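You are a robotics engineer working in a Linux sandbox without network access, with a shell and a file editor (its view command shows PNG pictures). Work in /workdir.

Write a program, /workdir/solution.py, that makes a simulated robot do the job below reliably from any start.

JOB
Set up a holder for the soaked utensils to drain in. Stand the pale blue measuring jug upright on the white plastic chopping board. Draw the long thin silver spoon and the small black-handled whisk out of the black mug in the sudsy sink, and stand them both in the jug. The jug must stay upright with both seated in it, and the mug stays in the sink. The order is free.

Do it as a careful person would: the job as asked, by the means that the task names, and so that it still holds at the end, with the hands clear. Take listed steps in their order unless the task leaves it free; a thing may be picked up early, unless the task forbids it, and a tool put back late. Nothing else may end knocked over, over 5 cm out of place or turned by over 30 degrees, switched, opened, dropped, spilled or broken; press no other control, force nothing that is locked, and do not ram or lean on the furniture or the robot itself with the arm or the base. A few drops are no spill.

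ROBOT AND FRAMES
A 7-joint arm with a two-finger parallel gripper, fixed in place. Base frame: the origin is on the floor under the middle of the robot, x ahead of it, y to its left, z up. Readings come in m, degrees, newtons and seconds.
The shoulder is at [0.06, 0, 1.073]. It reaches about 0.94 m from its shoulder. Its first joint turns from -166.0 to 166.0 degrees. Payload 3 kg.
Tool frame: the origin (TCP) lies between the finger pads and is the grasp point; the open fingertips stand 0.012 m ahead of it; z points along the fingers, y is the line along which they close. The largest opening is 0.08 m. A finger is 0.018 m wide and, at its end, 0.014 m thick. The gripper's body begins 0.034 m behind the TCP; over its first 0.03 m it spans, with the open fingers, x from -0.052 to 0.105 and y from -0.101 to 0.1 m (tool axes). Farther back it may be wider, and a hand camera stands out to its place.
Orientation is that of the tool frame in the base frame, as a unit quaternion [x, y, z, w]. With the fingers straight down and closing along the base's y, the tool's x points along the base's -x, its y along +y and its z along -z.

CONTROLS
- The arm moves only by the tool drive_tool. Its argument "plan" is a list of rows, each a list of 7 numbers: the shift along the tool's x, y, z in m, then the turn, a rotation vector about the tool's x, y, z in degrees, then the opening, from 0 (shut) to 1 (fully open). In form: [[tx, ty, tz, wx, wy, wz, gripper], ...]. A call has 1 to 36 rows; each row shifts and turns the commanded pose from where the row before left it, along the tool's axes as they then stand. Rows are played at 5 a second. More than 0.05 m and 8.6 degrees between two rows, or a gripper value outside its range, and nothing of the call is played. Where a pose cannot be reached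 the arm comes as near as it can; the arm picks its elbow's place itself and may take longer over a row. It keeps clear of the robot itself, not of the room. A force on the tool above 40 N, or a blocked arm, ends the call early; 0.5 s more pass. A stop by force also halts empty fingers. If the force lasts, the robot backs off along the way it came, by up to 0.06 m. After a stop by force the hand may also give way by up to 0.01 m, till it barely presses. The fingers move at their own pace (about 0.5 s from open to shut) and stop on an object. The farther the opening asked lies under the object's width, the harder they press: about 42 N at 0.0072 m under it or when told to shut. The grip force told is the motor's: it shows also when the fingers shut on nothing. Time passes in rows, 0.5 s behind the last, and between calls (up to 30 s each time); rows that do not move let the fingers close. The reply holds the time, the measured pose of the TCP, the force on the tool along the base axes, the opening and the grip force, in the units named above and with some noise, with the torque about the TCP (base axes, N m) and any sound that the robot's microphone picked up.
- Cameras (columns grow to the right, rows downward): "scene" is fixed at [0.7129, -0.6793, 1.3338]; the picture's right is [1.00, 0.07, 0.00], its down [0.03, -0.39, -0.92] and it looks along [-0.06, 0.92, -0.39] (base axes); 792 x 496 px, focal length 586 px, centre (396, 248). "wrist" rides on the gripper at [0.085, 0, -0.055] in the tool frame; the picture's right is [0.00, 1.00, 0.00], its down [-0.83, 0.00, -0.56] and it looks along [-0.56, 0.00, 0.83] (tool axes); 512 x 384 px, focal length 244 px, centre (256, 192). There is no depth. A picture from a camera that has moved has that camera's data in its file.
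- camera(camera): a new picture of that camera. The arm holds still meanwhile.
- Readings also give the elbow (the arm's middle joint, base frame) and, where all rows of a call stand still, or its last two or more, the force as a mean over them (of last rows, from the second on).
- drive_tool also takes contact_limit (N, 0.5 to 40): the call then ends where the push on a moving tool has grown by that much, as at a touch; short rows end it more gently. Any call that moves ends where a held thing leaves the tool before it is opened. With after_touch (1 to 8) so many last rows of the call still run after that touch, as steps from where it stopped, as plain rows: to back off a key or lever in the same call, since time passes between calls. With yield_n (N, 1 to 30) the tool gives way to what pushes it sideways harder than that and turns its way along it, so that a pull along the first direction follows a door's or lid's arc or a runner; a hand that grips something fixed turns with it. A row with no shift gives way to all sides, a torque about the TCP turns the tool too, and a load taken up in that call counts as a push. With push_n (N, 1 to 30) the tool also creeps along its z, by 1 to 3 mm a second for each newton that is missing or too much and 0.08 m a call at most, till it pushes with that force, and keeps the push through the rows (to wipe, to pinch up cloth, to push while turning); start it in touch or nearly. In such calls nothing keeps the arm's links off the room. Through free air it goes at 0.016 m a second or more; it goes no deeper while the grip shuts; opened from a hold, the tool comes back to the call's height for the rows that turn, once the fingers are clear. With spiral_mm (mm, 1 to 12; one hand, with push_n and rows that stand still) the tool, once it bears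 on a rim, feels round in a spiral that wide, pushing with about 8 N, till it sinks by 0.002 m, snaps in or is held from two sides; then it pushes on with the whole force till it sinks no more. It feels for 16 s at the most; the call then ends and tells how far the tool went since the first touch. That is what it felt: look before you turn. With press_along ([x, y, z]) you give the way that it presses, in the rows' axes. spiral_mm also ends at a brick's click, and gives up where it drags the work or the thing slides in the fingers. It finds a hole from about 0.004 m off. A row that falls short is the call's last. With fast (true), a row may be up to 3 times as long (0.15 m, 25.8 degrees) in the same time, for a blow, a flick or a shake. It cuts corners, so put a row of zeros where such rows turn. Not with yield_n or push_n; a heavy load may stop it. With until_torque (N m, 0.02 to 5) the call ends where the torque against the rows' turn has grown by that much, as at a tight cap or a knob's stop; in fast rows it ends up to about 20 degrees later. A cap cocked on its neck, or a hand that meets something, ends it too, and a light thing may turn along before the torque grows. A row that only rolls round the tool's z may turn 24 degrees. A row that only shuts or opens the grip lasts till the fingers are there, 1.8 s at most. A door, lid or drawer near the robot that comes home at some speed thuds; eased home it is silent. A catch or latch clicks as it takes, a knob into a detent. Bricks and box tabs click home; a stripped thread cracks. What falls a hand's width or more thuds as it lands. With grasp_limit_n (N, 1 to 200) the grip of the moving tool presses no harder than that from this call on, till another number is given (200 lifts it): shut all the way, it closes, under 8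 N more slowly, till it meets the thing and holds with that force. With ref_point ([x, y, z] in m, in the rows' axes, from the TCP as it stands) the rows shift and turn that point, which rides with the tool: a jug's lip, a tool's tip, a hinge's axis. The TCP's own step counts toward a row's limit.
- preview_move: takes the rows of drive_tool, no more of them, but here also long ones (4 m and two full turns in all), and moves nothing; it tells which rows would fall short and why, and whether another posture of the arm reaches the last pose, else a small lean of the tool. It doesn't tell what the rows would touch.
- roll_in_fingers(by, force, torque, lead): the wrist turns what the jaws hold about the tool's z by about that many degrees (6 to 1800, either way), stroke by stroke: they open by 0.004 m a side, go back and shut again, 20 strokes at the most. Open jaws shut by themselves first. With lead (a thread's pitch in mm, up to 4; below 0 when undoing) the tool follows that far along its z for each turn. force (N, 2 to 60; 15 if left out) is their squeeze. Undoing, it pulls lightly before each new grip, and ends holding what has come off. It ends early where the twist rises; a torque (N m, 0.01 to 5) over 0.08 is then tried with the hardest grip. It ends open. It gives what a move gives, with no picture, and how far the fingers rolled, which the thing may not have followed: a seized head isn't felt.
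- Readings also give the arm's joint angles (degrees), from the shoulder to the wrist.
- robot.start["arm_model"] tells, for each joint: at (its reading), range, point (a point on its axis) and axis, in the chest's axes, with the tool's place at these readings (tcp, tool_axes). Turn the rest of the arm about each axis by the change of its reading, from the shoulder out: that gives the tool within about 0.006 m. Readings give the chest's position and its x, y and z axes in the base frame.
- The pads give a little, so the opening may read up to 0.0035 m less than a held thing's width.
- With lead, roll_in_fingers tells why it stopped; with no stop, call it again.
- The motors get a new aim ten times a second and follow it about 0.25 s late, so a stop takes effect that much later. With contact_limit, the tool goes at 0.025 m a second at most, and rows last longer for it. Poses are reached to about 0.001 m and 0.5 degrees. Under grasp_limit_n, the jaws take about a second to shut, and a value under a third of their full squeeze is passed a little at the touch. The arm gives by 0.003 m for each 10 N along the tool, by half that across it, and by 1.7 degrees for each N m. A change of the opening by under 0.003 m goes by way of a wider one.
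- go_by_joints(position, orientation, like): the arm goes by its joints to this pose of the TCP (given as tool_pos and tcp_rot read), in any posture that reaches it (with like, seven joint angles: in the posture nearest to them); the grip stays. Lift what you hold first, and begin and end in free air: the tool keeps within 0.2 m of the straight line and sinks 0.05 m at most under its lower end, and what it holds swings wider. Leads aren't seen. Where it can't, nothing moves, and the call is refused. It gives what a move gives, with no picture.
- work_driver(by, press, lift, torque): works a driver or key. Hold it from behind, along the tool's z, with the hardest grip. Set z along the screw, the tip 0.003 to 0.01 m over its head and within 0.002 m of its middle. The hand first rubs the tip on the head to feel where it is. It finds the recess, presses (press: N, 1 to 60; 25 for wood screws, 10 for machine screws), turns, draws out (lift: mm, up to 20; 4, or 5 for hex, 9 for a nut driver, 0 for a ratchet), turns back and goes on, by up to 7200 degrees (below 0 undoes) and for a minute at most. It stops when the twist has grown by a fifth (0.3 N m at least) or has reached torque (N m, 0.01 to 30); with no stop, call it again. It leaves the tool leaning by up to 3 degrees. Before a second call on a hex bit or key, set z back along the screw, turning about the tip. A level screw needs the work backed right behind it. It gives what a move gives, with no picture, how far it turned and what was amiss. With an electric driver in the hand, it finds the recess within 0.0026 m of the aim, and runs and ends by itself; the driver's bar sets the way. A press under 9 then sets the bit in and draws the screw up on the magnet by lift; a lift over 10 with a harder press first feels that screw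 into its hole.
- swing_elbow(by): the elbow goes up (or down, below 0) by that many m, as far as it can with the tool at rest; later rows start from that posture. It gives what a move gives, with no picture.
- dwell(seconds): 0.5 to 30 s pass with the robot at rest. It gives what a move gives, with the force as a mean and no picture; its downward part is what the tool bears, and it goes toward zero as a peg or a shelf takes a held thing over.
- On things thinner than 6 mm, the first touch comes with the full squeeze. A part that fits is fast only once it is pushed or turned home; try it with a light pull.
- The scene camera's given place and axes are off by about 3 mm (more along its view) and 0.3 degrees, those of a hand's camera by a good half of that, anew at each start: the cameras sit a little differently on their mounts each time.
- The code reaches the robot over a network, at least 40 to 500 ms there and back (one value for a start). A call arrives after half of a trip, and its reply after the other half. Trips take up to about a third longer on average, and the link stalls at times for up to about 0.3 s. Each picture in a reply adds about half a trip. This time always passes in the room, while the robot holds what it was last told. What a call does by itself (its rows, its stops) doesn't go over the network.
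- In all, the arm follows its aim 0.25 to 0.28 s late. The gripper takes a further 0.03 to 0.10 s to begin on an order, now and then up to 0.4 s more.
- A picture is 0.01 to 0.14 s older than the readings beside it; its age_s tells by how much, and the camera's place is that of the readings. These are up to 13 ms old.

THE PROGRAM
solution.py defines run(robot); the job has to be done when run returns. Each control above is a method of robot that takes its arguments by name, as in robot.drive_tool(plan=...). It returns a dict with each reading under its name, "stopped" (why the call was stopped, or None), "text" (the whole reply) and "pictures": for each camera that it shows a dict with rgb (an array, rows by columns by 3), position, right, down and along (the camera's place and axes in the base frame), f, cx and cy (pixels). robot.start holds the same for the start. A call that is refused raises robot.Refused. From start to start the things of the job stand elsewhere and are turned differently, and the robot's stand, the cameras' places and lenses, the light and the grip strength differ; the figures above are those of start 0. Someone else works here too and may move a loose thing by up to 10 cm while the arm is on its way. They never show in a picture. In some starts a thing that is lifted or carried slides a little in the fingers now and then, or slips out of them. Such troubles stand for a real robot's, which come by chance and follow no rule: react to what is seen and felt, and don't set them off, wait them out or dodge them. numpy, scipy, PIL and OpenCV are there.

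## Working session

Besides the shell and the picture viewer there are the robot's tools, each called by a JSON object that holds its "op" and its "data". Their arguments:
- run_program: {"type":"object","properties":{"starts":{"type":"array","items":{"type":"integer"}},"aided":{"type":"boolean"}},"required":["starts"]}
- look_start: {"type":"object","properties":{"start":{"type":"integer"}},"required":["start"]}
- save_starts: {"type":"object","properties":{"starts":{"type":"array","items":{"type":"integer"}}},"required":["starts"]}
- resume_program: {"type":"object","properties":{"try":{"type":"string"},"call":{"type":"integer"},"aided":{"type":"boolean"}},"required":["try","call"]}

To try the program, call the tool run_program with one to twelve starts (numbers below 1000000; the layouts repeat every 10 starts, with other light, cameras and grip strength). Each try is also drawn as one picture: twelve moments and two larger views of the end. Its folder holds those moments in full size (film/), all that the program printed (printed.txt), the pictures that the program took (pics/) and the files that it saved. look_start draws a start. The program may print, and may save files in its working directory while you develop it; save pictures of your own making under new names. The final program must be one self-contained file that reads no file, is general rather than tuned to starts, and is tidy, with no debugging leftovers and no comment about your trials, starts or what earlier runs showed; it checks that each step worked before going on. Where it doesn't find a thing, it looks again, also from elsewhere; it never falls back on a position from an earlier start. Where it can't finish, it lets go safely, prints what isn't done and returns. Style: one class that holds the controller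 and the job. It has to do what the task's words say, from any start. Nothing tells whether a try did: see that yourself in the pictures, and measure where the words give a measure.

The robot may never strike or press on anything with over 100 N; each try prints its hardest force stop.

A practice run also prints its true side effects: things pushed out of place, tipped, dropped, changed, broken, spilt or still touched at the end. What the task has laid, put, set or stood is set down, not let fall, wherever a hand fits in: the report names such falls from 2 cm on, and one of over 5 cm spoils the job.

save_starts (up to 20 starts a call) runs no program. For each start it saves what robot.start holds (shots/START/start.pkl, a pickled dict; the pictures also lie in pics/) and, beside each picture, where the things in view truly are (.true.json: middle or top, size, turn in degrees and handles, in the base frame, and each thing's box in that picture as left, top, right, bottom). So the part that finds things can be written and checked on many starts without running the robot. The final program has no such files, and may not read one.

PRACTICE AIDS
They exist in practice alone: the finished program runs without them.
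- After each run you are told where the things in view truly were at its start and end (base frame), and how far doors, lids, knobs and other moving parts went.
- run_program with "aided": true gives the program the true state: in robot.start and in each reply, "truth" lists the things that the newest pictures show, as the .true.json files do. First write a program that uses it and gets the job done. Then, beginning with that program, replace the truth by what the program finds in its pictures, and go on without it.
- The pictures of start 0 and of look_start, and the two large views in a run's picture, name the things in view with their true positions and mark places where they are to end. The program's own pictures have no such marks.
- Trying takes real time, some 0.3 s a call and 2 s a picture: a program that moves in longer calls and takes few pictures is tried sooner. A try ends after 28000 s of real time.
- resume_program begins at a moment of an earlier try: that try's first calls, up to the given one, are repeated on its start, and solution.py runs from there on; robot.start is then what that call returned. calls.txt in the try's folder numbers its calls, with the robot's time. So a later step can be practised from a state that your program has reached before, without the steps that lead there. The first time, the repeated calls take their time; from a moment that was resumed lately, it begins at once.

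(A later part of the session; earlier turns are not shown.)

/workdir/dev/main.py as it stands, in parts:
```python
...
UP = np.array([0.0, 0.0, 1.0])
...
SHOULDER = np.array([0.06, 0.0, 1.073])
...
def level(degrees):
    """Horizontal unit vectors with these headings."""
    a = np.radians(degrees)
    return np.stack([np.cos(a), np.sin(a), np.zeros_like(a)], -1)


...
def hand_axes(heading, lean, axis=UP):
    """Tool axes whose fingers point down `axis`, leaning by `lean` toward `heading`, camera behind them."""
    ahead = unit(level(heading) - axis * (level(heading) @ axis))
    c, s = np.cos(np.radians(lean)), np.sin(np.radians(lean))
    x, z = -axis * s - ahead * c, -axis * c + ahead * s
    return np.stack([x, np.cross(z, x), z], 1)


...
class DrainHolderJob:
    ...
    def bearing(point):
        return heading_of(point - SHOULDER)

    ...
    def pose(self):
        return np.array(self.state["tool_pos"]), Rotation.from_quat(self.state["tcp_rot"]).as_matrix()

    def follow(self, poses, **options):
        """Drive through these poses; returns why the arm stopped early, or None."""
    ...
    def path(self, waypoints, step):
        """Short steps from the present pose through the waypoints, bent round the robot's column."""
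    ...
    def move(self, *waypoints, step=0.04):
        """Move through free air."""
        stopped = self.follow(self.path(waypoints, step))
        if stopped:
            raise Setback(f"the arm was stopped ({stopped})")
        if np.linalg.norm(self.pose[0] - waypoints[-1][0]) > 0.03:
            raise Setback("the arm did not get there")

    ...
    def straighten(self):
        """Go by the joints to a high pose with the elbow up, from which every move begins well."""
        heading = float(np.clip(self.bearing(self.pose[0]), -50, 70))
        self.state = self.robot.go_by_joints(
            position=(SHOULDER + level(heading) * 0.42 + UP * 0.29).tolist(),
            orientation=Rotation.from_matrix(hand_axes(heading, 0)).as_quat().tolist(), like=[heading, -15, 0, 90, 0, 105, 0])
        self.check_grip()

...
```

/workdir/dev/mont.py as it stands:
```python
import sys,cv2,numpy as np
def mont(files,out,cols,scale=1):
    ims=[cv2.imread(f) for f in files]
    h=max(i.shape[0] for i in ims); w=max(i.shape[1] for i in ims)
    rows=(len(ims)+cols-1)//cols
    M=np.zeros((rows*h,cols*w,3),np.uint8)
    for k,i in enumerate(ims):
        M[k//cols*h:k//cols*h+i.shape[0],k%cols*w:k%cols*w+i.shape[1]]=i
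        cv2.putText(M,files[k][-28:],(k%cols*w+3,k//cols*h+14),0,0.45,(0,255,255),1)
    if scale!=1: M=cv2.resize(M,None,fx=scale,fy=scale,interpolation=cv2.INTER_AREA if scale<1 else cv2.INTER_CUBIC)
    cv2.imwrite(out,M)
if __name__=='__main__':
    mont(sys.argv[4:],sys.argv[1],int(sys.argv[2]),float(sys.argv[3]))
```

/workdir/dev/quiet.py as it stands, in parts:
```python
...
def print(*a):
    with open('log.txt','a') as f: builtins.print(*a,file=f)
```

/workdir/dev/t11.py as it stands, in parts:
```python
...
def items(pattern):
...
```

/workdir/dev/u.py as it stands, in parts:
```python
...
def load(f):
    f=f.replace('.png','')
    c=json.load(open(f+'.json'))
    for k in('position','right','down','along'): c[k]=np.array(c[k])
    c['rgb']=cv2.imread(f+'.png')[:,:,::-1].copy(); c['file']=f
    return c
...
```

{"op": "run_program", "data": {"starts": [39,49,34,59,69,79,89,54,64]}}

```text
start 39: the program ran to its end; ended at 7 s after 9 calls; force stops 0; side effects: none; picture: runs/018_start39/film.png
truly, at the start (base frame, m): measuring jug middle [-0.002, 0.745, 0.972], turned 141.0 degrees; plastic board middle [0.174, 0.492, 0.905], turned -50.0 degrees; long spoon middle [0.674, 0.539, 0.87], turned -113.0 degrees; small whisk middle [0.666, 0.484, 0.845], turned 129.0 degrees
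truly, at the end (base frame, m): measuring jug middle [-0.002, 0.745, 0.972], turned 141.0 degrees; plastic board middle [0.174, 0.492, 0.905], turned -50.0 degrees; long spoon middle [0.674, 0.539, 0.87], turned -113.0 degrees; small whisk middle [0.666, 0.484, 0.845], turned 129.0 degrees
[-0.1235  0.3917  1.2106] [27.2, -60.2, 53.1, 117.8, 45.5, 103.3, 73.7] [-0.1922, -0.0576, 1.2729]
0 0 every row is in reach
0 0.05 every row is in reach
15 0 every row is in reach
15 0.05 would fall short: row 14, 15, 16 (row 14: the arm would meet the robot's body; short by 0.002 m and 5.0 degrees; another posture of the arm reaches the last pose)
30 0 would fall short: row 9, 10, 11, 12, 13, 14, 15, 16 (row 9: the arm would meet the robot's body; short by 0.0 m and 3.0 degrees; another posture of the arm reaches the last pose)
30 0.05 would fall short: row 9, 10, 11, 12, 13, 14, 15, 16 (row 9: the arm would meet the robot's body; short by 0.002 m and 4.0 degrees; another posture of the arm reaches the last pose)
None [-0.1226  0.3916  1.2099] [49.4, -52.6, 44.8, 130.8, 42.4, 79.2, -34.1]
[-0.1232  0.3918  1.2103] [49.4, -52.6, 44.8, 130.8, 42.5, 79.2, -33.9]
it found no way there; nothing moved

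start 49: the program ran to its end; ended at 10 s after 9 calls; force stops 0; side effects: none; picture: runs/018_start49/film.png
truly, at the start (base frame, m): measuring jug middle [-0.002, 0.745, 0.972], turned 141.0 degrees; plastic board middle [0.174, 0.492, 0.905], turned -50.0 degrees; long spoon middle [0.674, 0.538, 0.87], turned -113.0 degrees; small whisk middle [0.666, 0.484, 0.845], turned 129.0 degrees
truly, at the end (base frame, m): measuring jug middle [-0.002, 0.745, 0.972], turned 141.0 degrees; plastic board middle [0.174, 0.492, 0.905], turned -50.0 degrees; long spoon middle [0.674, 0.538, 0.87], turned -113.0 degrees; small whisk middle [0.666, 0.484, 0.845], turned 129.0 degrees
[-0.0088  0.4648  1.1928] [42.7, -25.7, 46.1, 118.0, 18.5, 81.0, 82.8] [-0.0431, -0.015, 1.3793]
0 0 every row is in reach
0 0.05 would fall short: row 4, 5, 6, 7, 8, 9, 10, 11, 12, 13, 14 (row 4: the arm would meet the robot's body; short by 0.003 m and 5.0 degrees; another posture of the arm reaches the last pose)
15 0 every row is in reach
15 0.05 every row is in reach
30 0 every row is in reach
30 0.05 every row is in reach
None [-0.0095  0.4645  1.1925] [66.4, -28.9, 26.9, 130.6, 16.4, 61.2, -12.6]
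[-0.0087  0.4646  1.1925] [80.3, -26.5, 15.3, 131.0, 8.8, 59.8, -6.6]
ok [0.2035 0.3943 1.3632] [64.7, -18.5, 3.9, 94.7, 1.3, 103.7, -1.5] 9.8

start 34: the program ran to its end; ended at 7 s after 9 calls; force stops 0; side effects: none; picture: runs/018_start34/film.png
truly, at the start (base frame, m): measuring jug middle [0.341, 0.752, 0.972], turned -2.0 degrees; plastic board middle [0.343, 0.552, 0.905], turned -177.0 degrees; long spoon middle [0.757, 0.204, 0.87], turned -158.0 degrees; small whisk middle [0.713, 0.172, 0.845], turned 84.0 degrees
truly, at the end (base frame, m): measuring jug middle [0.341, 0.752, 0.972], turned -2.0 degrees; plastic board middle [0.343, 0.552, 0.905], turned -177.0 degrees; long spoon middle [0.757, 0.204, 0.87], turned -158.0 degrees; small whisk middle [0.713, 0.172, 0.845], turned 84.0 degrees
[0.0417 0.4103 1.2126] [61.7, -30.0, 24.0, 124.7, 11.8, 83.3, 81.3] [-0.0106, -0.0662, 1.3831]
0 0 every row is in reach
0 0.05 every row is in reach
15 0 every row is in reach
15 0.05 every row is in reach
30 0 every row is in reach
30 0.05 every row is in reach
None [0.0417 0.4099 1.2128] [83.0, -36.6, 7.3, 136.3, 5.7, 65.3, -4.8]
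[0.042  0.4099 1.2127] [82.9, -36.6, 7.4, 136.3, 5.7, 65.3, -4.6]
ok [0.2032 0.3949 1.3626] [67.2, -18.5, 2.0, 94.9, 1.0, 103.5, -0.9] 7.3

start 59: the program ran to its end; ended at 5 s after 9 calls; force stops 0; side effects: none; picture: runs/018_start59/film.png
truly, at the start (base frame, m): measuring jug middle [-0.002, 0.745, 0.972], turned 141.0 degrees; plastic board middle [0.174, 0.492, 0.905], turned -50.0 degrees; long spoon middle [0.674, 0.538, 0.87], turned -113.0 degrees; small whisk middle [0.666, 0.484, 0.845], turned 129.0 degrees; sponge middle [0.385, 0.576, 0.916]
truly, at the end (base frame, m): measuring jug middle [-0.002, 0.745, 0.972], turned 141.0 degrees; plastic board middle [0.174, 0.492, 0.905], turned -50.0 degrees; long spoon middle [0.674, 0.538, 0.87], turned -113.0 degrees; small whisk middle [0.666, 0.484, 0.845], turned 129.0 degrees
[0.4093 0.2568 1.2021] [34.8, -22.9, 1.2, 123.1, 0.5, 79.7, 35.9] [0.02, -0.0263, 1.3964]
0 0 every row is in reach
0 0.05 every row is in reach
15 0 every row is in reach
15 0.05 every row is in reach
30 0 every row is in reach
30 0.05 every row is in reach
None [0.4089 0.2572 1.2013] [40.9, -32.2, -3.6, 135.1, -2.6, 62.0, 1.9]
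[0.4089 0.2571 1.2014] [40.8, -32.2, -3.6, 135.1, -2.6, 62.0, 2.1]
ok [0.3988 0.2491 1.3626] [36.0, -18.5, 0.3, 94.8, 0.1, 103.5, -0.3] 5.3

start 69: the program ran to its end; ended at 6 s after 9 calls; force stops 0; side effects: none; picture: runs/018_start69/film.png
truly, at the start (base frame, m): measuring jug middle [-0.002, 0.745, 0.972], turned 141.0 degrees; plastic board middle [0.174, 0.492, 0.905], turned -50.0 degrees; long spoon middle [0.674, 0.539, 0.87], turned -113.0 degrees; jug top [0.009, 0.736, 0.904], turned 141.0 degrees; small whisk middle [0.666, 0.484, 0.845], turned 129.0 degrees; sponge middle [0.385, 0.576, 0.916]; bowl middle [0.746, 0.372, 0.882], turned -45.0 degrees; scouring pad middle [0.311, 0.672, 0.905]
truly, at the end (base frame, m): measuring jug middle [-0.002, 0.745, 0.972], turned 141.0 degrees; plastic board middle [0.174, 0.492, 0.905], turned -50.0 degrees; long spoon middle [0.674, 0.539, 0.87], turned -113.0 degrees; jug top [0.009, 0.736, 0.904], turned 141.0 degrees; small whisk middle [0.666, 0.484, 0.845], turned 129.0 degrees
[0.4161 0.3295 1.1591] [40.0, -13.6, 2.5, 120.6, 0.6, 73.0, 42.2] [0.0635, 0.0038, 1.4001]
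0 0 every row is in reach
0 0.05 every row is in reach
15 0 every row is in reach
15 0.05 every row is in reach
30 0 every row is in reach
30 0.05 every row is in reach
None [0.4159 0.3294 1.1596] [45.0, -22.1, -2.0, 133.1, -0.8, 53.7, 0.2]
[0.4159 0.3295 1.1595] [45.0, -22.0, -2.0, 133.0, -0.8, 53.8, 0.5]
ok [0.368  0.285  1.3634] [38.0, -18.6, 3.5, 94.9, 1.1, 103.5, -0.9] 5.5

start 79: the program ran to its end; ended at 6 s after 9 calls; force stops 0; side effects: none; picture: runs/018_start79/film.png
truly, at the start (base frame, m): measuring jug middle [-0.002, 0.745, 0.972], turned 141.0 degrees; plastic board middle [0.174, 0.492, 0.905], turned -50.0 degrees; long spoon middle [0.674, 0.538, 0.87], turned -113.0 degrees; small whisk middle [0.666, 0.484, 0.845], turned 129.0 degrees; sponge middle [0.385, 0.576, 0.916]; scouring pad middle [0.311, 0.672, 0.905]
truly, at the end (base frame, m): measuring jug middle [-0.002, 0.745, 0.972], turned 141.0 degrees; plastic board middle [0.174, 0.492, 0.905], turned -50.0 degrees; long spoon middle [0.674, 0.538, 0.87], turned -113.0 degrees; small whisk middle [0.666, 0.484, 0.845], turned 129.0 degrees
[0.3047 0.3581 1.1714] [51.7, -22.9, 3.4, 127.6, 1.4, 75.3, 54.5] [0.0283, -0.0364, 1.3994]
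0 0 every row is in reach
0 0.05 every row is in reach
15 0 every row is in reach
15 0.05 every row is in reach
30 0 every row is in reach
30 0.05 every row is in reach
None [0.3047 0.358  1.171 ] [60.6, -31.8, -4.2, 139.2, -2.9, 57.5, 2.2]
[0.3048 0.3581 1.1713] [60.6, -31.8, -4.2, 139.2, -2.9, 57.6, 2.2]
ok [0.2974 0.3464 1.3625] [54.5, -18.4, 0.9, 94.8, 0.2, 103.7, -0.3] 5.7

start 89: the program ran to its end; ended at 7 s after 9 calls; force stops 0; side effects: none; picture: runs/018_start89/film.png
truly, at the start (base frame, m): measuring jug middle [-0.002, 0.745, 0.972], turned 141.0 degrees; plastic board middle [0.174, 0.492, 0.905], turned -50.0 degrees; long spoon middle [0.674, 0.539, 0.87], turned -113.0 degrees; small whisk middle [0.666, 0.484, 0.845], turned 129.0 degrees; sponge middle [0.385, 0.576, 0.916]; scouring pad middle [0.311, 0.672, 0.905]
truly, at the end (base frame, m): measuring jug middle [-0.002, 0.745, 0.972], turned 141.0 degrees; plastic board middle [0.174, 0.492, 0.905], turned -50.0 degrees; long spoon middle [0.674, 0.539, 0.87], turned -113.0 degrees; small whisk middle [0.666, 0.484, 0.845], turned 129.0 degrees
[0.1989 0.4425 1.2206] [70.8, -17.4, 1.5, 115.4, 0.4, 82.0, 72.1] [0.0531, -0.0135, 1.401]
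0 0 every row is in reach
0 0.05 every row is in reach
15 0 every row is in reach
15 0.05 every row is in reach
30 0 every row is in reach
30 0.05 every row is in reach
None [0.1988 0.4427 1.2206] [81.4, -26.9, -7.2, 128.1, -4.3, 63.5, 3.2]
[0.199  0.4425 1.2206] [81.3, -26.9, -7.1, 128.1, -4.3, 63.5, 3.5]
ok [0.2041 0.3946 1.3623] [67.4, -18.4, 1.9, 94.8, 0.6, 103.7, -0.7] 6.6

start 54: the program ran to its end; ended at 6 s after 9 calls; force stops 0; side effects: none; picture: runs/018_start54/film.png
truly, at the start (base frame, m): measuring jug middle [0.341, 0.752, 0.972], turned -2.0 degrees; plastic board middle [0.343, 0.552, 0.905], turned -177.0 degrees; long spoon middle [0.757, 0.204, 0.87], turned -158.0 degrees; small whisk middle [0.713, 0.171, 0.845], turned 84.0 degrees
truly, at the end (base frame, m): measuring jug middle [0.341, 0.752, 0.972], turned -2.0 degrees; plastic board middle [0.343, 0.552, 0.905], turned -177.0 degrees; long spoon middle [0.757, 0.204, 0.87], turned -158.0 degrees; small whisk middle [0.713, 0.171, 0.845], turned 84.0 degrees
[0.1405 0.5229 1.2332] [76.4, -5.8, 4.6, 101.4, 0.5, 84.2, 80.9] [0.0634, 0.0485, 1.3953]
0 0 every row is in reach
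0 0.05 every row is in reach
15 0 every row is in reach
15 0.05 every row is in reach
30 0 every row is in reach
30 0.05 every row is in reach
None [0.1401 0.5226 1.2328] [80.1, -15.0, 1.1, 115.7, 0.5, 64.4, -0.6]
[0.1402 0.5226 1.2329] [80.0, -15.0, 1.1, 115.7, 0.5, 64.4, -0.5]
ok [0.2037 0.3944 1.3623] [68.2, -18.7, 1.3, 95.1, 0.6, 103.3, -0.6] 6.2

start 64: the program ran to its end; ended at 7 s after 9 calls; force stops 0; side effects: none; picture: runs/018_start64/film.png
truly, at the start (base frame, m): measuring jug middle [0.341, 0.752, 0.972], turned -2.0 degrees; plastic board middle [0.343, 0.552, 0.905], turned -177.0 degrees; long spoon middle [0.757, 0.204, 0.87], turned -158.0 degrees; jug top [0.326, 0.753, 0.904], turned -2.0 degrees; small whisk middle [0.713, 0.171, 0.845], turned 84.0 degrees
truly, at the end (base frame, m): measuring jug middle [0.341, 0.752, 0.972], turned -2.0 degrees; plastic board middle [0.343, 0.552, 0.905], turned -177.0 degrees; long spoon middle [0.757, 0.204, 0.87], turned -158.0 degrees; small whisk middle [0.713, 0.171, 0.845], turned 84.0 degrees
[0.1522 0.4057 1.1627] [74.7, -26.0, 2.1, 131.5, 1.0, 74.4, 76.3] [0.0385, -0.0604, 1.392]
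0 0 every row is in reach
0 0.05 every row is in reach
15 0 every row is in reach
15 0.05 every row is in reach
30 0 every row is in reach
30 0.05 every row is in reach
None [0.1517 0.4057 1.163 ] [88.5, -35.6, -9.5, 142.9, -7.5, 57.3, 5.9]
[0.1519 0.4056 1.163 ] [88.4, -35.6, -9.5, 142.9, -7.5, 57.3, 6.1]
ok [0.2039 0.3947 1.3626] [67.8, -18.4, 1.6, 94.8, 0.6, 103.7, -0.4] 7.3
```

View /workdir/runs/018_start39/film.png

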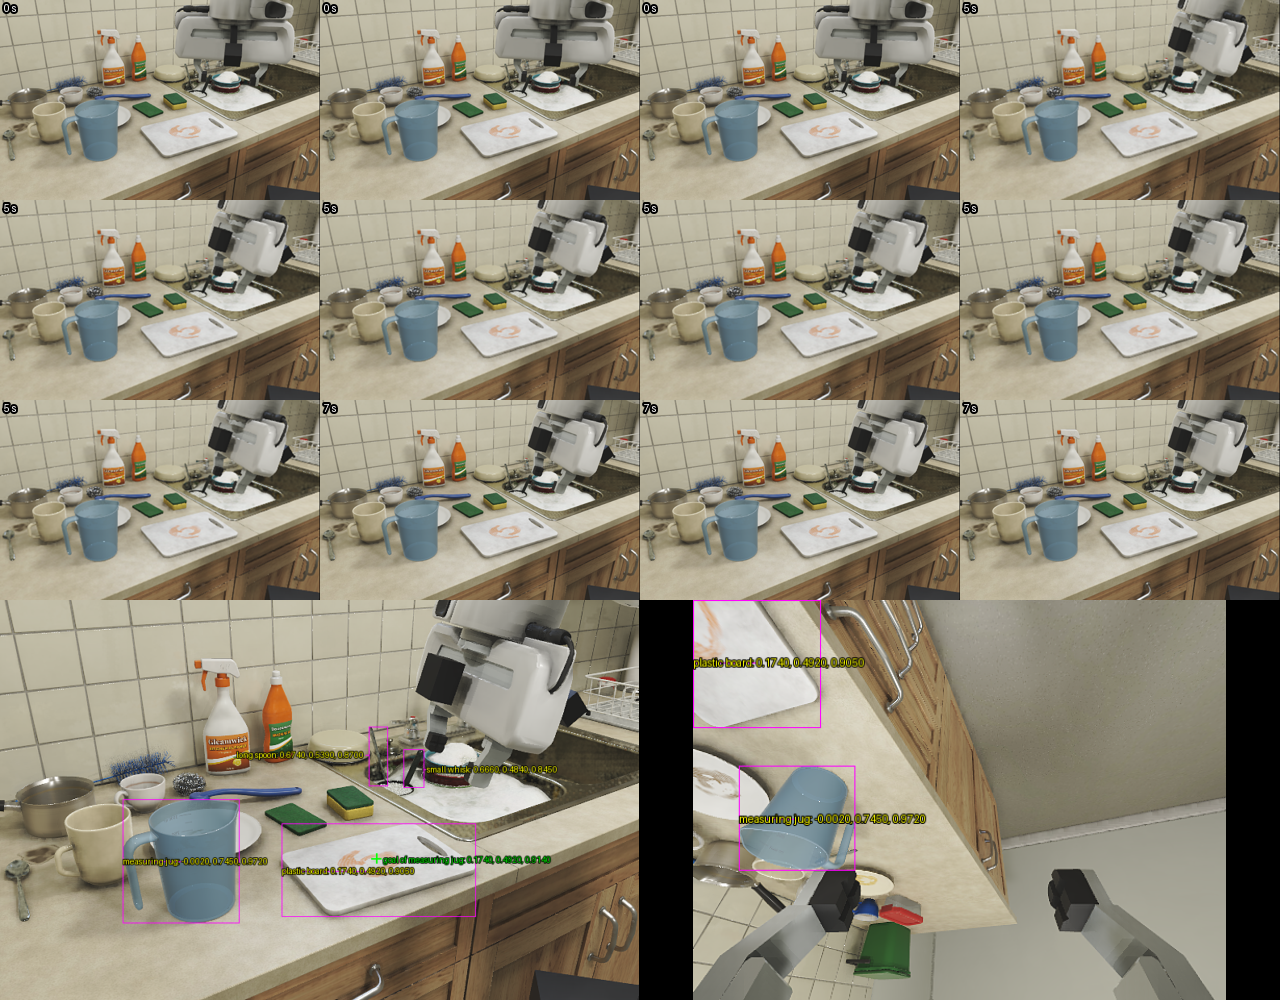

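```bash
cd /workdir/dev; cat > exp.py <<'E'

def run(robot):
    job = DrainHolderJob(robot)
    pos, axes = job.pose
    def rows(poses):
        p, a = job.pose; out = []
        for q, b in poses:
            out.append([float(x) for x in (*(a.T @ (q - p)), *Rotation.from_matrix(a.T @ b).as_rotvec(degrees=True), 1)]); p, a = q, b
        return out
    def show(t): print(t, job.pose[0], job.state['joint angles'], job.state['elbow'])
    b = job.bearing(pos)
    job.follow(job.path([(pos, hand_axes(b, 0))], 0.04)); show('yaw')
    job.state = robot.swing_elbow(by=0.3); show('swing'); print(job.state['text'][:300])
    for h in (115, 90, 70, 30):
        for r_, z in ((0.42, 0.29), (0.42, 0.14), (0.55, 0.2)):
            r = robot.preview_move(plan=rows(job.path([(SHOULDER + level(float(h)) * r_ + UP * z, hand_axes(float(h), 0))], 0.04)))
            print(h, r_, z, r['text'][:250].replace('\n', ' | '))
    job.follow(job.path([(pos + level(b) * 0.12, hand_axes(b, 0))], 0.04)); show('out')
    job.state = robot.swing_elbow(by=0.3); show('swing'); print(job.state['text'][:300])
    try:
        job.straighten(); show('ok')
    except robot.Refused as e: print(e)
    job.follow(job.path([(SHOULDER + level(60.) * 0.5 + UP * 0.2, hand_axes(60., 0))], 0.04)); show('round')
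    job.state = robot.swing_elbow(by=0.3); show('swing'); print(job.state['text'][:300])
    try:
        job.straighten(); show('ok')
    except robot.Refused as e: print(e)
E
cat main.py exp.py > ../solution.py
```

```text
(no output)
```

{"op": "run_program", "data": {"starts": [39]}}

```text
start 39: the program ran to its end; ended at 13 s after 20 calls; force stops 0; side effects: none; picture: runs/019_start39/film.png
truly, at the start (base frame, m): measuring jug middle [-0.002, 0.745, 0.972], turned 141.0 degrees; plastic board middle [0.174, 0.492, 0.905], turned -50.0 degrees; long spoon middle [0.674, 0.539, 0.87], turned -113.0 degrees; small whisk middle [0.666, 0.484, 0.845], turned 129.0 degrees
truly, at the end (base frame, m): measuring jug middle [-0.002, 0.745, 0.972], turned 141.0 degrees; plastic board middle [0.174, 0.492, 0.905], turned -50.0 degrees; long spoon middle [0.674, 0.539, 0.87], turned -113.0 degrees; small whisk middle [0.666, 0.484, 0.845], turned 129.0 degrees
last pose)
90 0.55 0.2 would fall short: row 3, 4, 5, 6, 7 (row 3: the arm would meet the robot's body; short by 0.006 m and 1.0 degrees; another posture of the arm reaches the last pose)
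70 0.42 0.29 would fall short: row 3, 4, 5, 6, 7, 8, 9, 10 (row 3: the arm would meet the robot's body; short by 0.021 m and 2.0 degrees; another posture of the arm reaches the last pose)
70 0.42 0.14 would fall short: row 3, 4, 5, 6, 7, 8, 9 (row 3: the arm would meet the robot's body; short by 0.004 m and 0.0 degrees; another posture of the arm reaches the last pose)
70 0.55 0.2 would fall short: row 4, 5, 6, 7, 8, 9, 10, 11, 12 (row 4: the arm would meet the robot's body; short by 0.028 m and 3.0 degrees; another posture of the arm reaches the last pose)
30 0.42 0.29 would fall short: row 2, 3, 4, 5, 6, 7, 8, 9, 10, 11, 12, 13, 14, 15, 16, 17 (row 2: the arm would meet the robot's body; short by 0.008 m and 1.0 degrees; another posture of the arm reaches the last pose)
30 0.42 0.14 would fall short: row 3, 5, 6, 7, 8, 9, 10, 11, 12, 13, 14, 15, 16, 17 (row 3: the arm would meet the robot's body; short by 0.039 m and 5.0 degrees; another posture of the arm reaches the last pose)
30 0.55 0.2 would fall short: row 4, 5, 6, 7, 8, 9, 10, 11, 12, 13, 14, 15, 16, 17, 18, 19, 20, 21 (row 4: the arm would meet the robot's body; short by 0.021 m and 3.0 degrees; another posture of the arm reaches the last pose)
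out [-0.1758  0.4982  1.2089] [2.4, -64.9, 63.8, 95.1, 60.4, 111.2, -39.5] [-0.2151, 0.0639, 1.2378]
swing [-0.1755  0.4978  1.2092] [2.6, -64.9, 63.7, 95.4, 60.5, 111.0, -39.5] [-0.2145, 0.0614, 1.2401]
time_s: 10.6
tool_pos: [-0.1755, 0.4978, 1.2092]
tcp_rot: [0.844, -0.537, -0.001, -0.001]
ft_force: [-0.7, 0.1, 0.2]
wrist_torque: [0.0, -0.01, 0.01]
opening: 0.0801
finger_force: 0.0
joint angles: [2.6, -64.9, 63.7, 95.4, 60.5, 111.0, -39.5]
elbow: [-0.2145, 0.0614, 1.2401]
out of reach, approached
it found no way there; nothing moved
round [-0.1253  0.5147  1.2168] [-6.0, -69.7, 59.7, 94.5, 64.6, 116.2, -41.6] [-0.2089, 0.0975, 1.2208]
swing [-0.1256  0.5147  1.2168] [-6.0, -69.7, 59.8, 94.4, 64.6, 116.2, -41.6] [-0.2089, 0.0975, 1.2208]
time_s: 13.0
tool_pos: [-0.1256, 0.5147, 1.2168]
tcp_rot: [0.817, -0.576, 0.001, -0.001]
ft_force: [-0.1, -0.2, -0.2]
wrist_torque: [0.02, -0.02, 0.0]
opening: 0.0801
finger_force: 0.1
joint angles: [-6.0, -69.7, 59.8, 94.4, 64.6, 116.2, -41.6]
elbow: [-0.2089, 0.0975, 1.2208]
out of reach, approach
it found no way there; nothing moved
```

```bash
cd /workdir; cat runs/019_start39/printed.txt | head -30 | cut -c1-300; python3 - <<'E'
import pickle,numpy as np
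from scipy.spatial.transform import Rotation as R
s=pickle.load(open('shots/39/start.pkl','rb')); m=s['arm_model']
def fk(q):
    P=np.array(m['point']+[m['tcp']],float); A=np.array(m['axis'],float)
    for i in range(7):
        r=R.from_rotvec(A[i]*np.radians(q[i]-m['at'][i])).as_matrix()
        P[i+1:]=(P[i+1:]-P[i])@r.T+P[i]; A[i+1:]=A[i+1:]@r.T
    return np.round(P[[2,3,4,6,7]]+[0,0,1.073],3).tolist()
for q in ([27.2,-60.2,53.1,117.8,45.5,103.3,73.7],[49.4,-52.6,44.8,130.8,42.4,79.2,-34.1],[2.6,-64.9,63.7,95.4,60.5,111,-39.5],[-6,-69.7,59.8,94.4,64.6,116.2,-41.6],[42.7, -25.7, 46.1, 118.0, 18.5, 81.0, 82.8],[61.7, -30.0, 24.0, 124.7, 11.8, 83.3, 81.3]): print(fk(q))
print({k:v for k,v in s.items() if k not in('pictures','arm_model','text')}); print(s['text'])
for n in (9,19,29,39,34,24,4,14): print(n,pickle.load(open(f'shots/{n}/start.pkl','rb'))['pictures']['scene']['position'])
E
```

```text
yaw [-0.1234  0.3918  1.211 ] [30.8, -56.1, 53.0, 118.2, 42.5, 100.3, -38.8] [-0.174, -0.0614, 1.2908]
swing [-0.1232  0.3917  1.2105] [30.7, -56.2, 53.1, 118.3, 42.5, 100.3, -38.6] [-0.174, -0.0645, 1.2885]
time_s: 4.9
tool_pos: [-0.1232, 0.3917, 1.2105]
tcp_rot: [0.843, -0.537, 0.0, 0.001]
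ft_force: [0.0, -0.3, 0.8]
wrist_torque: [-0.01, -0.01, 0.0]
opening: 0.0801
finger_force: 0.0
joint angles: [30.7, -56.2, 53.1, 118.3, 42.5, 100.3, -38.6]
elbow: [-0.174, -0.0645, 1.2885]
out of reach, approached a
115 0.42 0.29 would fall short: row 2, 3, 4 (row 2: the arm would meet the robot's body; short by 0.028 m and 0.0 degrees; no clear posture reaches the last pose from here; it does with the tool turned by [-10.0, -28.0, 0.0] degrees about the base axes)
115 0.42 0.14 every row is in reach
115 0.55 0.2 every row is in reach
90 0.42 0.29 would fall short: row 3, 4, 5, 6, 7 (row 3: the arm would meet the robot's body; short by 0.035 m and 4.0 degrees; no clear posture reaches the last pose from here; it does with the tool turned by [-15.0, 0.0, 0.0] degrees about the base axes)
90 0.42 0.14 would fall short: row 3, 4, 5 (row 3: the arm would meet the robot's body; short by 0.039 m and 5.0 degrees; another posture of the arm reaches the last pose)
90 0.55 0.2 would fall short: row 3, 4, 5, 6, 7 (row 3: the arm would meet the robot's body; short by 0.006 m and 1.0 degrees; another posture of the arm reaches the last pose)
70 0.42 0.29 would fall short: row 3, 4, 5, 6, 7, 8, 9, 10 (row 3: the arm would meet the robot's body; short by 0.021 m and 2.0 degrees; another posture of the arm reaches the last pose)
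70 0.42 0.14 would fall short: row 3, 4, 5, 6, 7, 8, 9 (row 3: the arm would meet the robot's body; short by 0.004 m and 0.0 degrees; another posture of the arm reaches the last pose)
70 0.55 0.2 would fall short: row 4, 5, 6, 7, 8, 9, 10, 11, 12 (row 4: the arm would meet the robot's body; short by 0.028 m and 3.0 degrees; another posture of the arm reaches the last pose)
30 0.42 0.29 would fall short: row 2, 3, 4, 5, 6, 7, 8, 9, 10, 11, 12, 13, 14, 15, 16, 17 (row 2: the arm would meet the robot's body; short by 0.008 m and 1.0 degrees; another posture of the arm reaches the last pose)
30 0.42 0.14 would fall short: row 3, 5, 6, 7, 8, 9, 10, 11, 12, 13, 14, 15, 16, 17 (row 3: the arm would meet the robot's body; short by 0.039 m and 5.0 degrees; another posture of the arm reaches the last pose)
30 0.55 0.2 would fall short: row 4, 5, 6, 7, 8, 9, 10, 11, 12, 13, 14, 15, 16, 17, 18, 19, 20, 21 (row 4: the arm would meet the robot's body; short by 0.021 m and 3.0 degrees; another posture of the arm reaches the last pose)
out [-0.1758  0.4982  1.2089] [2.4, -64.9, 63.8, 95.1, 60.4, 111.2, -39.5] [-0.2151, 0.0639, 1.2378]
swing [-0.1755  0.4978  1.2092] [2.6, -64.9, 63.7, 95.4, 60.5, 111.0, -39.5] [-0.2145, 0.0614, 1.2401]
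time_s: 10.6
tool_pos: [-0.1755, 0.4978, 1.2092]
tcp_rot: [0.844, -0.537, -0.001, -0.001]
ft_force: [-0.7, 0.1, 0.2]
[[-0.184, -0.125, 1.23], [-0.192, -0.055, 1.273], [-0.148, 0.307, 1.417], [-0.124, 0.392, 1.31], [-0.124, 0.392, 1.21]]
[[-0.103, -0.191, 1.265], [-0.124, -0.126, 1.311], [-0.115, 0.259, 1.391], [-0.112, 0.368, 1.307], [-0.123, 0.392, 1.21]]
[[-0.226, -0.013, 1.207], [-0.214, 0.062, 1.24], [-0.198, 0.412, 1.416], [-0.176, 0.498, 1.309], [-0.176, 0.498, 1.209]]
[[-0.235, 0.031, 1.183], [-0.213, 0.1, 1.222], [-0.159, 0.433, 1.423], [-0.126, 0.515, 1.317], [-0.126, 0.515, 1.217]]
[[-0.041, -0.093, 1.358], [-0.043, -0.014, 1.383], [-0.02, 0.377, 1.399], [-0.009, 0.465, 1.292], [-0.009, 0.464, 1.192]]
[[-0.015, -0.139, 1.347], [-0.014, -0.066, 1.384], [0.028, 0.323, 1.419], [0.042, 0.41, 1.312], [0.042, 0.41, 1.212]]
{'stopped': None, 'time_s': 0.0, 'tool_pos': [-0.1235, 0.3917, 1.2106], 'tcp_rot': [-0.001, 1.0, 0.0, 0.0], 'ft_force': [0.3, 0.1, 1.0], 'wrist_torque': [0.0, -0.02, 0.0], 'opening': 0.0801, 'finger_force': 0.0, 'joint angles': [27.2, -60.2, 53.1, 117.8, 45.5, 103.3, 73.7], 'elbow': [-0.1922, -0.0576, 1.2729], 'chest position': [-0.0001, -0.0001, 1.0731], 'chest axes': [[1.0, 0.0004, 0.0], [-0.0004, 1.0, 0.0], [0.0, 0.0, 1.0]]}
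time_s: 0.0
tool_pos: [-0.1235, 0.3917, 1.2106]
tcp_rot: [-0.001, 1.0, 0.0, 0.0]
ft_force: [0.3, 0.1, 1.0]
wrist_torque: [0.0, -0.02, 0.0]
opening: 0.0801
finger_force: 0.0
joint angles: [27.2, -60.2, 53.1, 117.8, 45.5, 103.3, 73.7]
elbow: [-0.1922, -0.0576, 1.2729]
chest position: [-0.0001, -0.0001, 1.0731]
chest axes: [[1.0, 0.0004, 0.0], [-0.0004, 1.0, 0.0], [0.0, 0.0, 1.0]]
9 [-0.6024  0.2877  1.2928]
19 [ 0.5695 -0.3128  1.2074]
29 [ 0.9963 -0.367   1.5514]
39 [-0.6315  0.4078  1.3821]
34 [-0.1328  1.04    1.3627]
24 [-0.2747  0.7868  1.4038]
4 [-0.2291  0.8854  1.3777]
14 [-0.0663  1.0686  1.3707]
```

```bash
cd /workdir/dev; cat > exp.py <<'E'

def run(robot):
    import re
    job = DrainHolderJob(robot)
    def rows(poses):
        p, a = job.pose; out = []
        for q, b in poses:
            out.append([float(x) for x in (*(a.T @ (q - p)), *Rotation.from_matrix(a.T @ b).as_rotvec(degrees=True), 1)]); p, a = q, b
        return out
    job.straighten()
    job.move((SHOULDER + level(45.) * 0.45 + UP * 0.15, hand_axes(45., 0)))
    f = open('map.txt', 'w')
    for z in (1.12, 1.16, 1.2, 1.25, 1.3, 1.36):
        line = f'{z}: '
        for r_ in (0.35, 0.42, 0.5, 0.58, 0.66):
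            hs = np.arange(45., 135, 3)
            r = robot.preview_move(plan=rows([(SHOULDER * (1, 1, 0) + level(h) * r_ + UP * z, hand_axes(h, 0)) for h in hs]))
            t = r['text']; print(z, r_, t, file=f)
            m = re.search(r'short: row ([\d, ]+) \(row \d+: ([^;]*)', t)
            if m:
                k = [int(x) - 1 for x in m.group(1).split(',')]
                line += f' r{r_}:{hs[k[0]]:.0f}-{hs[k[-1]]:.0f}{"B" if "body" in m.group(2) else "R"}'
            else: line += f' r{r_}:ok'
        print(line)
E
cat main.py exp.py > ../solution.py
```

```text
(no output)
```

{"op": "run_program", "data": {"starts": [59,0]}}

```text
start 59: the program ran to its end; ended at 7 s after 32 calls; force stops 0; side effects: none; picture: runs/020_start59/film.png
truly, at the start (base frame, m): measuring jug middle [-0.002, 0.745, 0.972], turned 141.0 degrees; plastic board middle [0.174, 0.492, 0.905], turned -50.0 degrees; long spoon middle [0.674, 0.538, 0.87], turned -113.0 degrees; small whisk middle [0.666, 0.484, 0.845], turned 129.0 degrees; sponge middle [0.385, 0.576, 0.916]
truly, at the end (base frame, m): measuring jug middle [-0.002, 0.745, 0.972], turned 141.0 degrees; plastic board middle [0.174, 0.492, 0.905], turned -50.0 degrees; long spoon middle [0.674, 0.538, 0.87], turned -113.0 degrees; small whisk middle [0.666, 0.484, 0.845], turned 129.0 degrees; sponge middle [0.385, 0.576, 0.916]
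1.12:  r0.35:120-132B r0.42:120-132B r0.5:123-132B r0.58:ok r0.66:ok
1.16:  r0.35:120-132B r0.42:120-132B r0.5:123-132B r0.58:ok r0.66:ok
1.2:  r0.35:120-132B r0.42:120-132B r0.5:123-132B r0.58:ok r0.66:ok
1.25:  r0.35:114-132B r0.42:117-132B r0.5:117-132B r0.58:ok r0.66:ok
1.3:  r0.35:105-132B r0.42:108-132B r0.5:111-132B r0.58:123-123B r0.66:132-132B
1.36:  r0.35:102-132B r0.42:105-132B r0.5:105-132B r0.58:117-117B r0.66:45-132R

start 0: the program ran to its end; ended at 7 s after 32 calls; force stops 0; side effects: none; picture: runs/020_start0/film.png
truly, at the start (base frame, m): measuring jug middle [0.519, 0.529, 0.972], turned 37.0 degrees; plastic board middle [0.5, 0.235, 0.905], turned 103.0 degrees; long spoon middle [0.907, -0.096, 0.87], turned -158.0 degrees; small whisk middle [0.863, -0.128, 0.845], turned 84.0 degrees
truly, at the end (base frame, m): measuring jug middle [0.519, 0.529, 0.972], turned 37.0 degrees; plastic board middle [0.5, 0.235, 0.905], turned 103.0 degrees; long spoon middle [0.907, -0.096, 0.87], turned -158.0 degrees; small whisk middle [0.863, -0.128, 0.845], turned 84.0 degrees
1.12:  r0.35:120-132B r0.42:120-132B r0.5:123-132B r0.58:ok r0.66:ok
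1.16:  r0.35:120-132B r0.42:120-132B r0.5:123-132B r0.58:ok r0.66:ok
1.2:  r0.35:120-132B r0.42:120-132B r0.5:123-132B r0.58:ok r0.66:ok
1.25:  r0.35:117-132B r0.42:111-132B r0.5:114-132B r0.58:ok r0.66:ok
1.3:  r0.35:108-132B r0.42:102-132B r0.5:108-132B r0.58:123-123B r0.66:129-129B
1.36:  r0.35:102-132B r0.42:102-132B r0.5:102-132B r0.58:120-120B r0.66:45-132R
```

```bash
cd /workdir/dev; cat > exp.py <<'E'

def run(robot):
    import re
    job = DrainHolderJob(robot)
    def rows(poses):
        p, a = job.pose; out = []
        for q, b in poses:
            out.append([float(x) for x in (*(a.T @ (q - p)), *Rotation.from_matrix(a.T @ b).as_rotvec(degrees=True), 1)]); p, a = q, b
        return out
    def show(t): print(t, job.pose[0], job.state['joint angles'], job.state['elbow'])
    pos = job.pose[0]; b = job.bearing(pos)
    job.follow(job.path([(pos, hand_axes(b, 0))], 0.04)); show('yaw')
    at = lambda h, r, z, lean: (SHOULDER * (1, 1, 0) + level(float(h)) * r + UP * z, hand_axes(float(h), lean))
    for z in (1.11, 1.15):
      for lean in (0, 15, 30):
        line = f'{z} {lean}: '
        for r_ in (0.36, 0.43, 0.5, 0.6):
            p = job.path([at(b, r_, z, lean), at(60, r_, z, lean)], 0.045)
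            t = robot.preview_move(plan=rows(p))['text']
            m = re.search(r'short: row ([\d, ]+) \(row \d+: ([^;]*)', t)
            if m:
                k = [int(x) for x in m.group(1).split(',')]
                line += f' r{r_}:{k[0]}-{k[-1]}/{len(p)}{"B" if "body" in m.group(2) else "R"}'
            else: line += f' r{r_}:ok'
        print(line)
    job.follow(job.path([at(b, 0.43, 1.12, 15)], 0.04)); show('low')
    job.state = robot.swing_elbow(by=0.3); show('swing')
    job.follow(job.path([at(60, 0.43, 1.12, 15)], 0.04)); show('round')
    job.state = robot.swing_elbow(by=0.3); show('swing')
    try:
        job.straighten(); show('ok')
    except robot.Refused as e: print(e)
E
cat main.py exp.py > ../solution.py
```

```text
(no output)
```

{"op": "run_program", "data": {"starts": [39,49]}}

```text
start 39: the program ran to its end; ended at 15 s after 30 calls; force stops 0; side effects: none; picture: runs/021_start39/film.png
truly, at the start (base frame, m): measuring jug middle [-0.002, 0.745, 0.972], turned 141.0 degrees; plastic board middle [0.174, 0.492, 0.905], turned -50.0 degrees; long spoon middle [0.674, 0.539, 0.87], turned -113.0 degrees; small whisk middle [0.666, 0.484, 0.845], turned 129.0 degrees
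truly, at the end (base frame, m): measuring jug middle [-0.002, 0.745, 0.972], turned 141.0 degrees; plastic board middle [0.174, 0.492, 0.905], turned -50.0 degrees; long spoon middle [0.674, 0.539, 0.87], turned -113.0 degrees; small whisk middle [0.666, 0.484, 0.845], turned 129.0 degrees
yaw [-0.1233  0.3916  1.2108] [30.8, -56.2, 53.1, 118.2, 42.3, 100.2, -38.6] [-0.174, -0.0624, 1.2908]
1.11 0:  r0.36:5-11/11B r0.43:6-13/13B r0.5:7-14/14B r0.6:6-18/18B
1.11 15:  r0.36:2-11/11B r0.43:5-13/13B r0.5:6-14/14B r0.6:8-18/18B
1.11 30:  r0.36:3-13/13B r0.43:5-15/15B r0.5:7-16/16B r0.6:10-18/18B
1.15 0:  r0.36:5-11/11B r0.43:5-12/12B r0.5:7-14/14B r0.6:5-17/17B
1.15 15:  r0.36:2-11/11B r0.43:5-13/13B r0.5:8-14/14B r0.6:7-17/17B
1.15 30:  r0.36:3-13/13B r0.43:4-15/15B r0.5:7-16/16B r0.6:10-18/18B
low [-0.1232  0.3884  1.1192] [40.1, -66.7, 55.5, 140.8, 59.7, 80.8, -44.4] [-0.1908, -0.1265, 1.2411]
swing [-0.1233  0.3883  1.1191] [51.3, -54.1, 51.8, 142.3, 49.3, 69.0, -37.1] [-0.1327, -0.1369, 1.2979]
round [-0.0723  0.4095  1.1198] [30.6, -69.7, 55.9, 140.4, 61.7, 83.3, -45.5] [-0.2165, -0.0846, 1.2261]
swing [-0.0724  0.4096  1.1198] [30.6, -69.7, 55.9, 140.4, 61.7, 83.2, -45.5] [-0.2165, -0.0846, 1.2261]
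it found no way there; nothing moved

start 49: the program ran to its end; ended at 24 s after 30 calls; force stops 0; side effects: none; picture: runs/021_start49/film.png
truly, at the start (base frame, m): measuring jug middle [-0.002, 0.745, 0.972], turned 141.0 degrees; plastic board middle [0.174, 0.492, 0.905], turned -50.0 degrees; long spoon middle [0.674, 0.538, 0.87], turned -113.0 degrees; small whisk middle [0.666, 0.484, 0.845], turned 129.0 degrees
truly, at the end (base frame, m): measuring jug middle [-0.002, 0.745, 0.972], turned 141.0 degrees; plastic board middle [0.174, 0.492, 0.905], turned -50.0 degrees; long spoon middle [0.674, 0.538, 0.87], turned -113.0 degrees; small whisk middle [0.666, 0.484, 0.845], turned 129.0 degrees
truly, parts that move: top kitchen drawer slides from 0 (shut) to 475 (open) mm: 0 at the start, 0 to 0 on the way, 0 at the end
yaw [-0.0084  0.4649  1.1927] [55.4, -21.3, 36.5, 118.4, 12.6, 79.3, -10.9] [-0.009, -0.0136, 1.3902]
1.11 0:  r0.36:ok r0.43:ok r0.5:ok r0.6:ok
1.11 15:  r0.36:ok r0.43:ok r0.5:ok r0.6:ok
1.11 30:  r0.36:ok r0.43:ok r0.5:ok r0.6:ok
1.15 0:  r0.36:ok r0.43:ok r0.5:ok r0.6:ok
1.15 15:  r0.36:ok r0.43:ok r0.5:ok r0.6:ok
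1.15 30:  r0.36:ok r0.43:ok r0.5:ok r0.6:ok
low [-0.0035  0.426   1.1207] [62.4, -36.4, 32.4, 144.8, 25.3, 54.1, -19.5] [-0.0408, -0.096, 1.3685]
swing [-0.0033  0.4255  1.1207] [84.7, -31.5, 12.7, 145.8, 9.1, 50.4, -7.2] [0.0334, -0.0964, 1.3866]
round [0.2742 0.3697 1.1181] [60.7, -31.2, -0.8, 146.6, -0.1, 49.7, 0.6] [0.017, -0.0846, 1.3865]
swing [0.2737 0.3701 1.1182] [60.7, -31.2, -0.7, 146.6, -0.3, 49.7, 0.7] [0.0137, -0.0815, 1.3864]
ok [0.2703 0.3635 1.3628] [58.4, -18.6, 1.1, 94.9, 0.6, 103.5, -0.4] [0.0475, -0.0179, 1.3976]
```

```bash
cd /workdir/dev; cat > exp.py <<'E'

def run(robot):
    job = DrainHolderJob(robot)
    job.straighten()
    for p, h, lean in (((0.5, 0.1, 1.4), 180., 25), ((0.3, 0.42, 1.4), 215., 30), ((0.35, -0.3, 1.35), 130., 40), ((0.3, -0.3, 1.2), 120., 40)):
        try:
            job.state = robot.go_by_joints(position=list(p), orientation=Rotation.from_matrix(hand_axes(h, lean)).as_quat().tolist())
            robot.camera(camera='wrist'); print('ok', job.state['joint angles'])
        except robot.Refused as e: print(e)
E
cat main.py exp.py > ../solution.py
```

```text
(no output)
```

{"op": "run_program", "data": {"starts": [59]}}

```text
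start 59: the program ran to its end; ended at 13 s after 8 calls; force stops 0; side effects: none; picture: runs/022_start59/film.png
truly, at the start (base frame, m): measuring jug middle [-0.002, 0.745, 0.972], turned 141.0 degrees; plastic board middle [0.174, 0.492, 0.905], turned -50.0 degrees; long spoon middle [0.674, 0.538, 0.87], turned -113.0 degrees; small whisk middle [0.666, 0.484, 0.845], turned 129.0 degrees; sponge middle [0.385, 0.576, 0.916]
truly, at the end (base frame, m): measuring jug middle [-0.002, 0.745, 0.972], turned 141.0 degrees; plastic board middle [0.174, 0.492, 0.905], turned -50.0 degrees; long spoon middle [0.674, 0.538, 0.87], turned -113.0 degrees; small whisk middle [0.666, 0.484, 0.845], turned 129.0 degrees
ok [7.2, 19.1, 4.0, 37.7, 6.7, 147.7, -163.9]
it found no way there; nothing moved
ok [-38.5, 11.7, -10.8, 60.2, 4.1, 148.2, -177.1]
ok [-39.9, -4.9, -13.4, 104.0, 4.0, 120.4, -172.2]
```

```bash
cd /workdir; ls runs/022_start59/pics; python3 dev/mont.py /tmp/m.png 2 1 runs/022_start59/pics/*wrist.png
```

```text
000_scene.json
000_scene.png
000_wrist.json
000_wrist.png
004_wrist.json
004_wrist.png
007_wrist.json
007_wrist.png
010_wrist.json
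010_wrist.png
```

View /tmp/m.png

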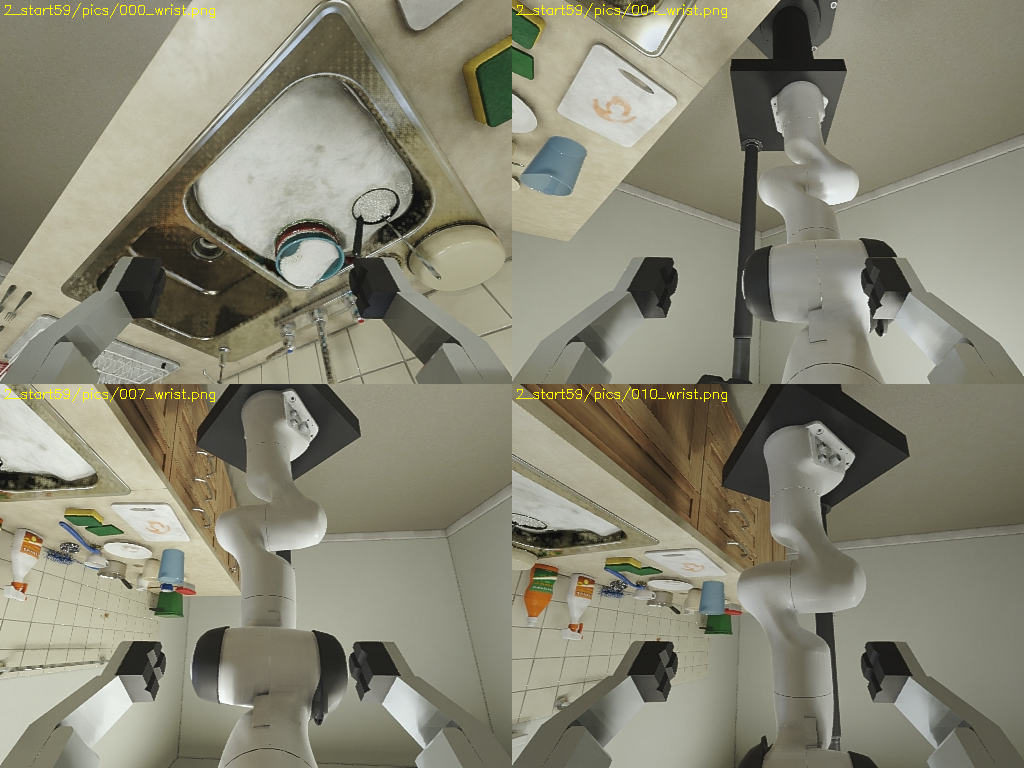

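```bash
cd /workdir; python3 - <<'E'
import json,numpy as np
def ray(n,u,v):
    j=json.load(open(f'runs/022_start59/pics/{n}_wrist.json'))
    return np.array(j['position']), np.array(j['along'])+np.array(j['right'])*(u-j['cx'])/j['f']+np.array(j['down'])*(v-j['cy'])/j['f']
p,d=ray('004',240,146); foot=p+d*(0.74-p[2])/d[2]; print(foot)
p,d=ray('004',229,378); print(p+d*(foot[0]-p[0])/d[0])
p,d=ray('010',324,362); print(p+d*(foot[0]-p[0])/d[0])
E
cd dev; cat > exp.py <<'E'

def run(robot):
    job = DrainHolderJob(robot)
    def go(p, h, lean, like=None):
        try:
            job.state = robot.go_by_joints(position=list(p), orientation=Rotation.from_matrix(hand_axes(float(h), lean)).as_quat().tolist(), **({'like': like} if like else {}))
            print(p, h, lean, 'ok', job.state['joint angles'], job.state['time_s'], job.state['stopped']); return True
        except robot.Refused as e: print(p, h, lean, e)
    def st():
        try: job.straighten(); print('straight', job.state['joint angles'], job.state['time_s']); return True
        except robot.Refused as e: print('straight', e)
    go((-0.35, 0.15, 1.35), 160, 0)
    if st(): return
    go((-0.3, -0.22, 1.35), -150, 0, [-150, -15, 0, 90, 0, 105, 0])
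    if st(): return
    go((0.06, -0.42, 1.36), -90, 0, [-90, -15, 0, 90, 0, 105, 0])
    st()
E
cat main.py exp.py > ../solution.py
```

```text
[-0.16553452  0.1671281   0.74      ]
[-0.16553452  0.16822171  1.50346212]
[-0.16553452  0.15501441  1.43813958]
```

{"op": "run_program", "data": {"starts": [39]}}

```text
start 39: the program ran to its end; ended at 15 s after 6 calls; force stops 0; side effects: none; picture: runs/023_start39/film.png
truly, at the start (base frame, m): measuring jug middle [-0.002, 0.745, 0.972], turned 141.0 degrees; plastic board middle [0.174, 0.492, 0.905], turned -50.0 degrees; long spoon middle [0.674, 0.539, 0.87], turned -113.0 degrees; small whisk middle [0.666, 0.484, 0.845], turned 129.0 degrees
truly, at the end (base frame, m): measuring jug middle [-0.002, 0.745, 0.972], turned 141.0 degrees; plastic board middle [0.174, 0.492, 0.905], turned -50.0 degrees; long spoon middle [0.674, 0.539, 0.87], turned -113.0 degrees; small whisk middle [0.666, 0.484, 0.845], turned 129.0 degrees
(-0.35, 0.15, 1.35) 160 0 ok [78.9, -36.9, 49.7, 93.1, 29.3, 109.9, -27.2] 3.2 None
straight it found no way there; nothing moved
(-0.3, -0.22, 1.35) -150 0 it found no way there; nothing moved
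straight it found no way there; nothing moved
(0.06, -0.42, 1.36) -90 0 ok [-91.6, -18.6, 1.1, 95.3, 0.4, 103.5, -0.5] 12.8 None
straight [-48.6, -18.5, -1.0, 94.8, -0.4, 103.6, 0.6] 15.0
```

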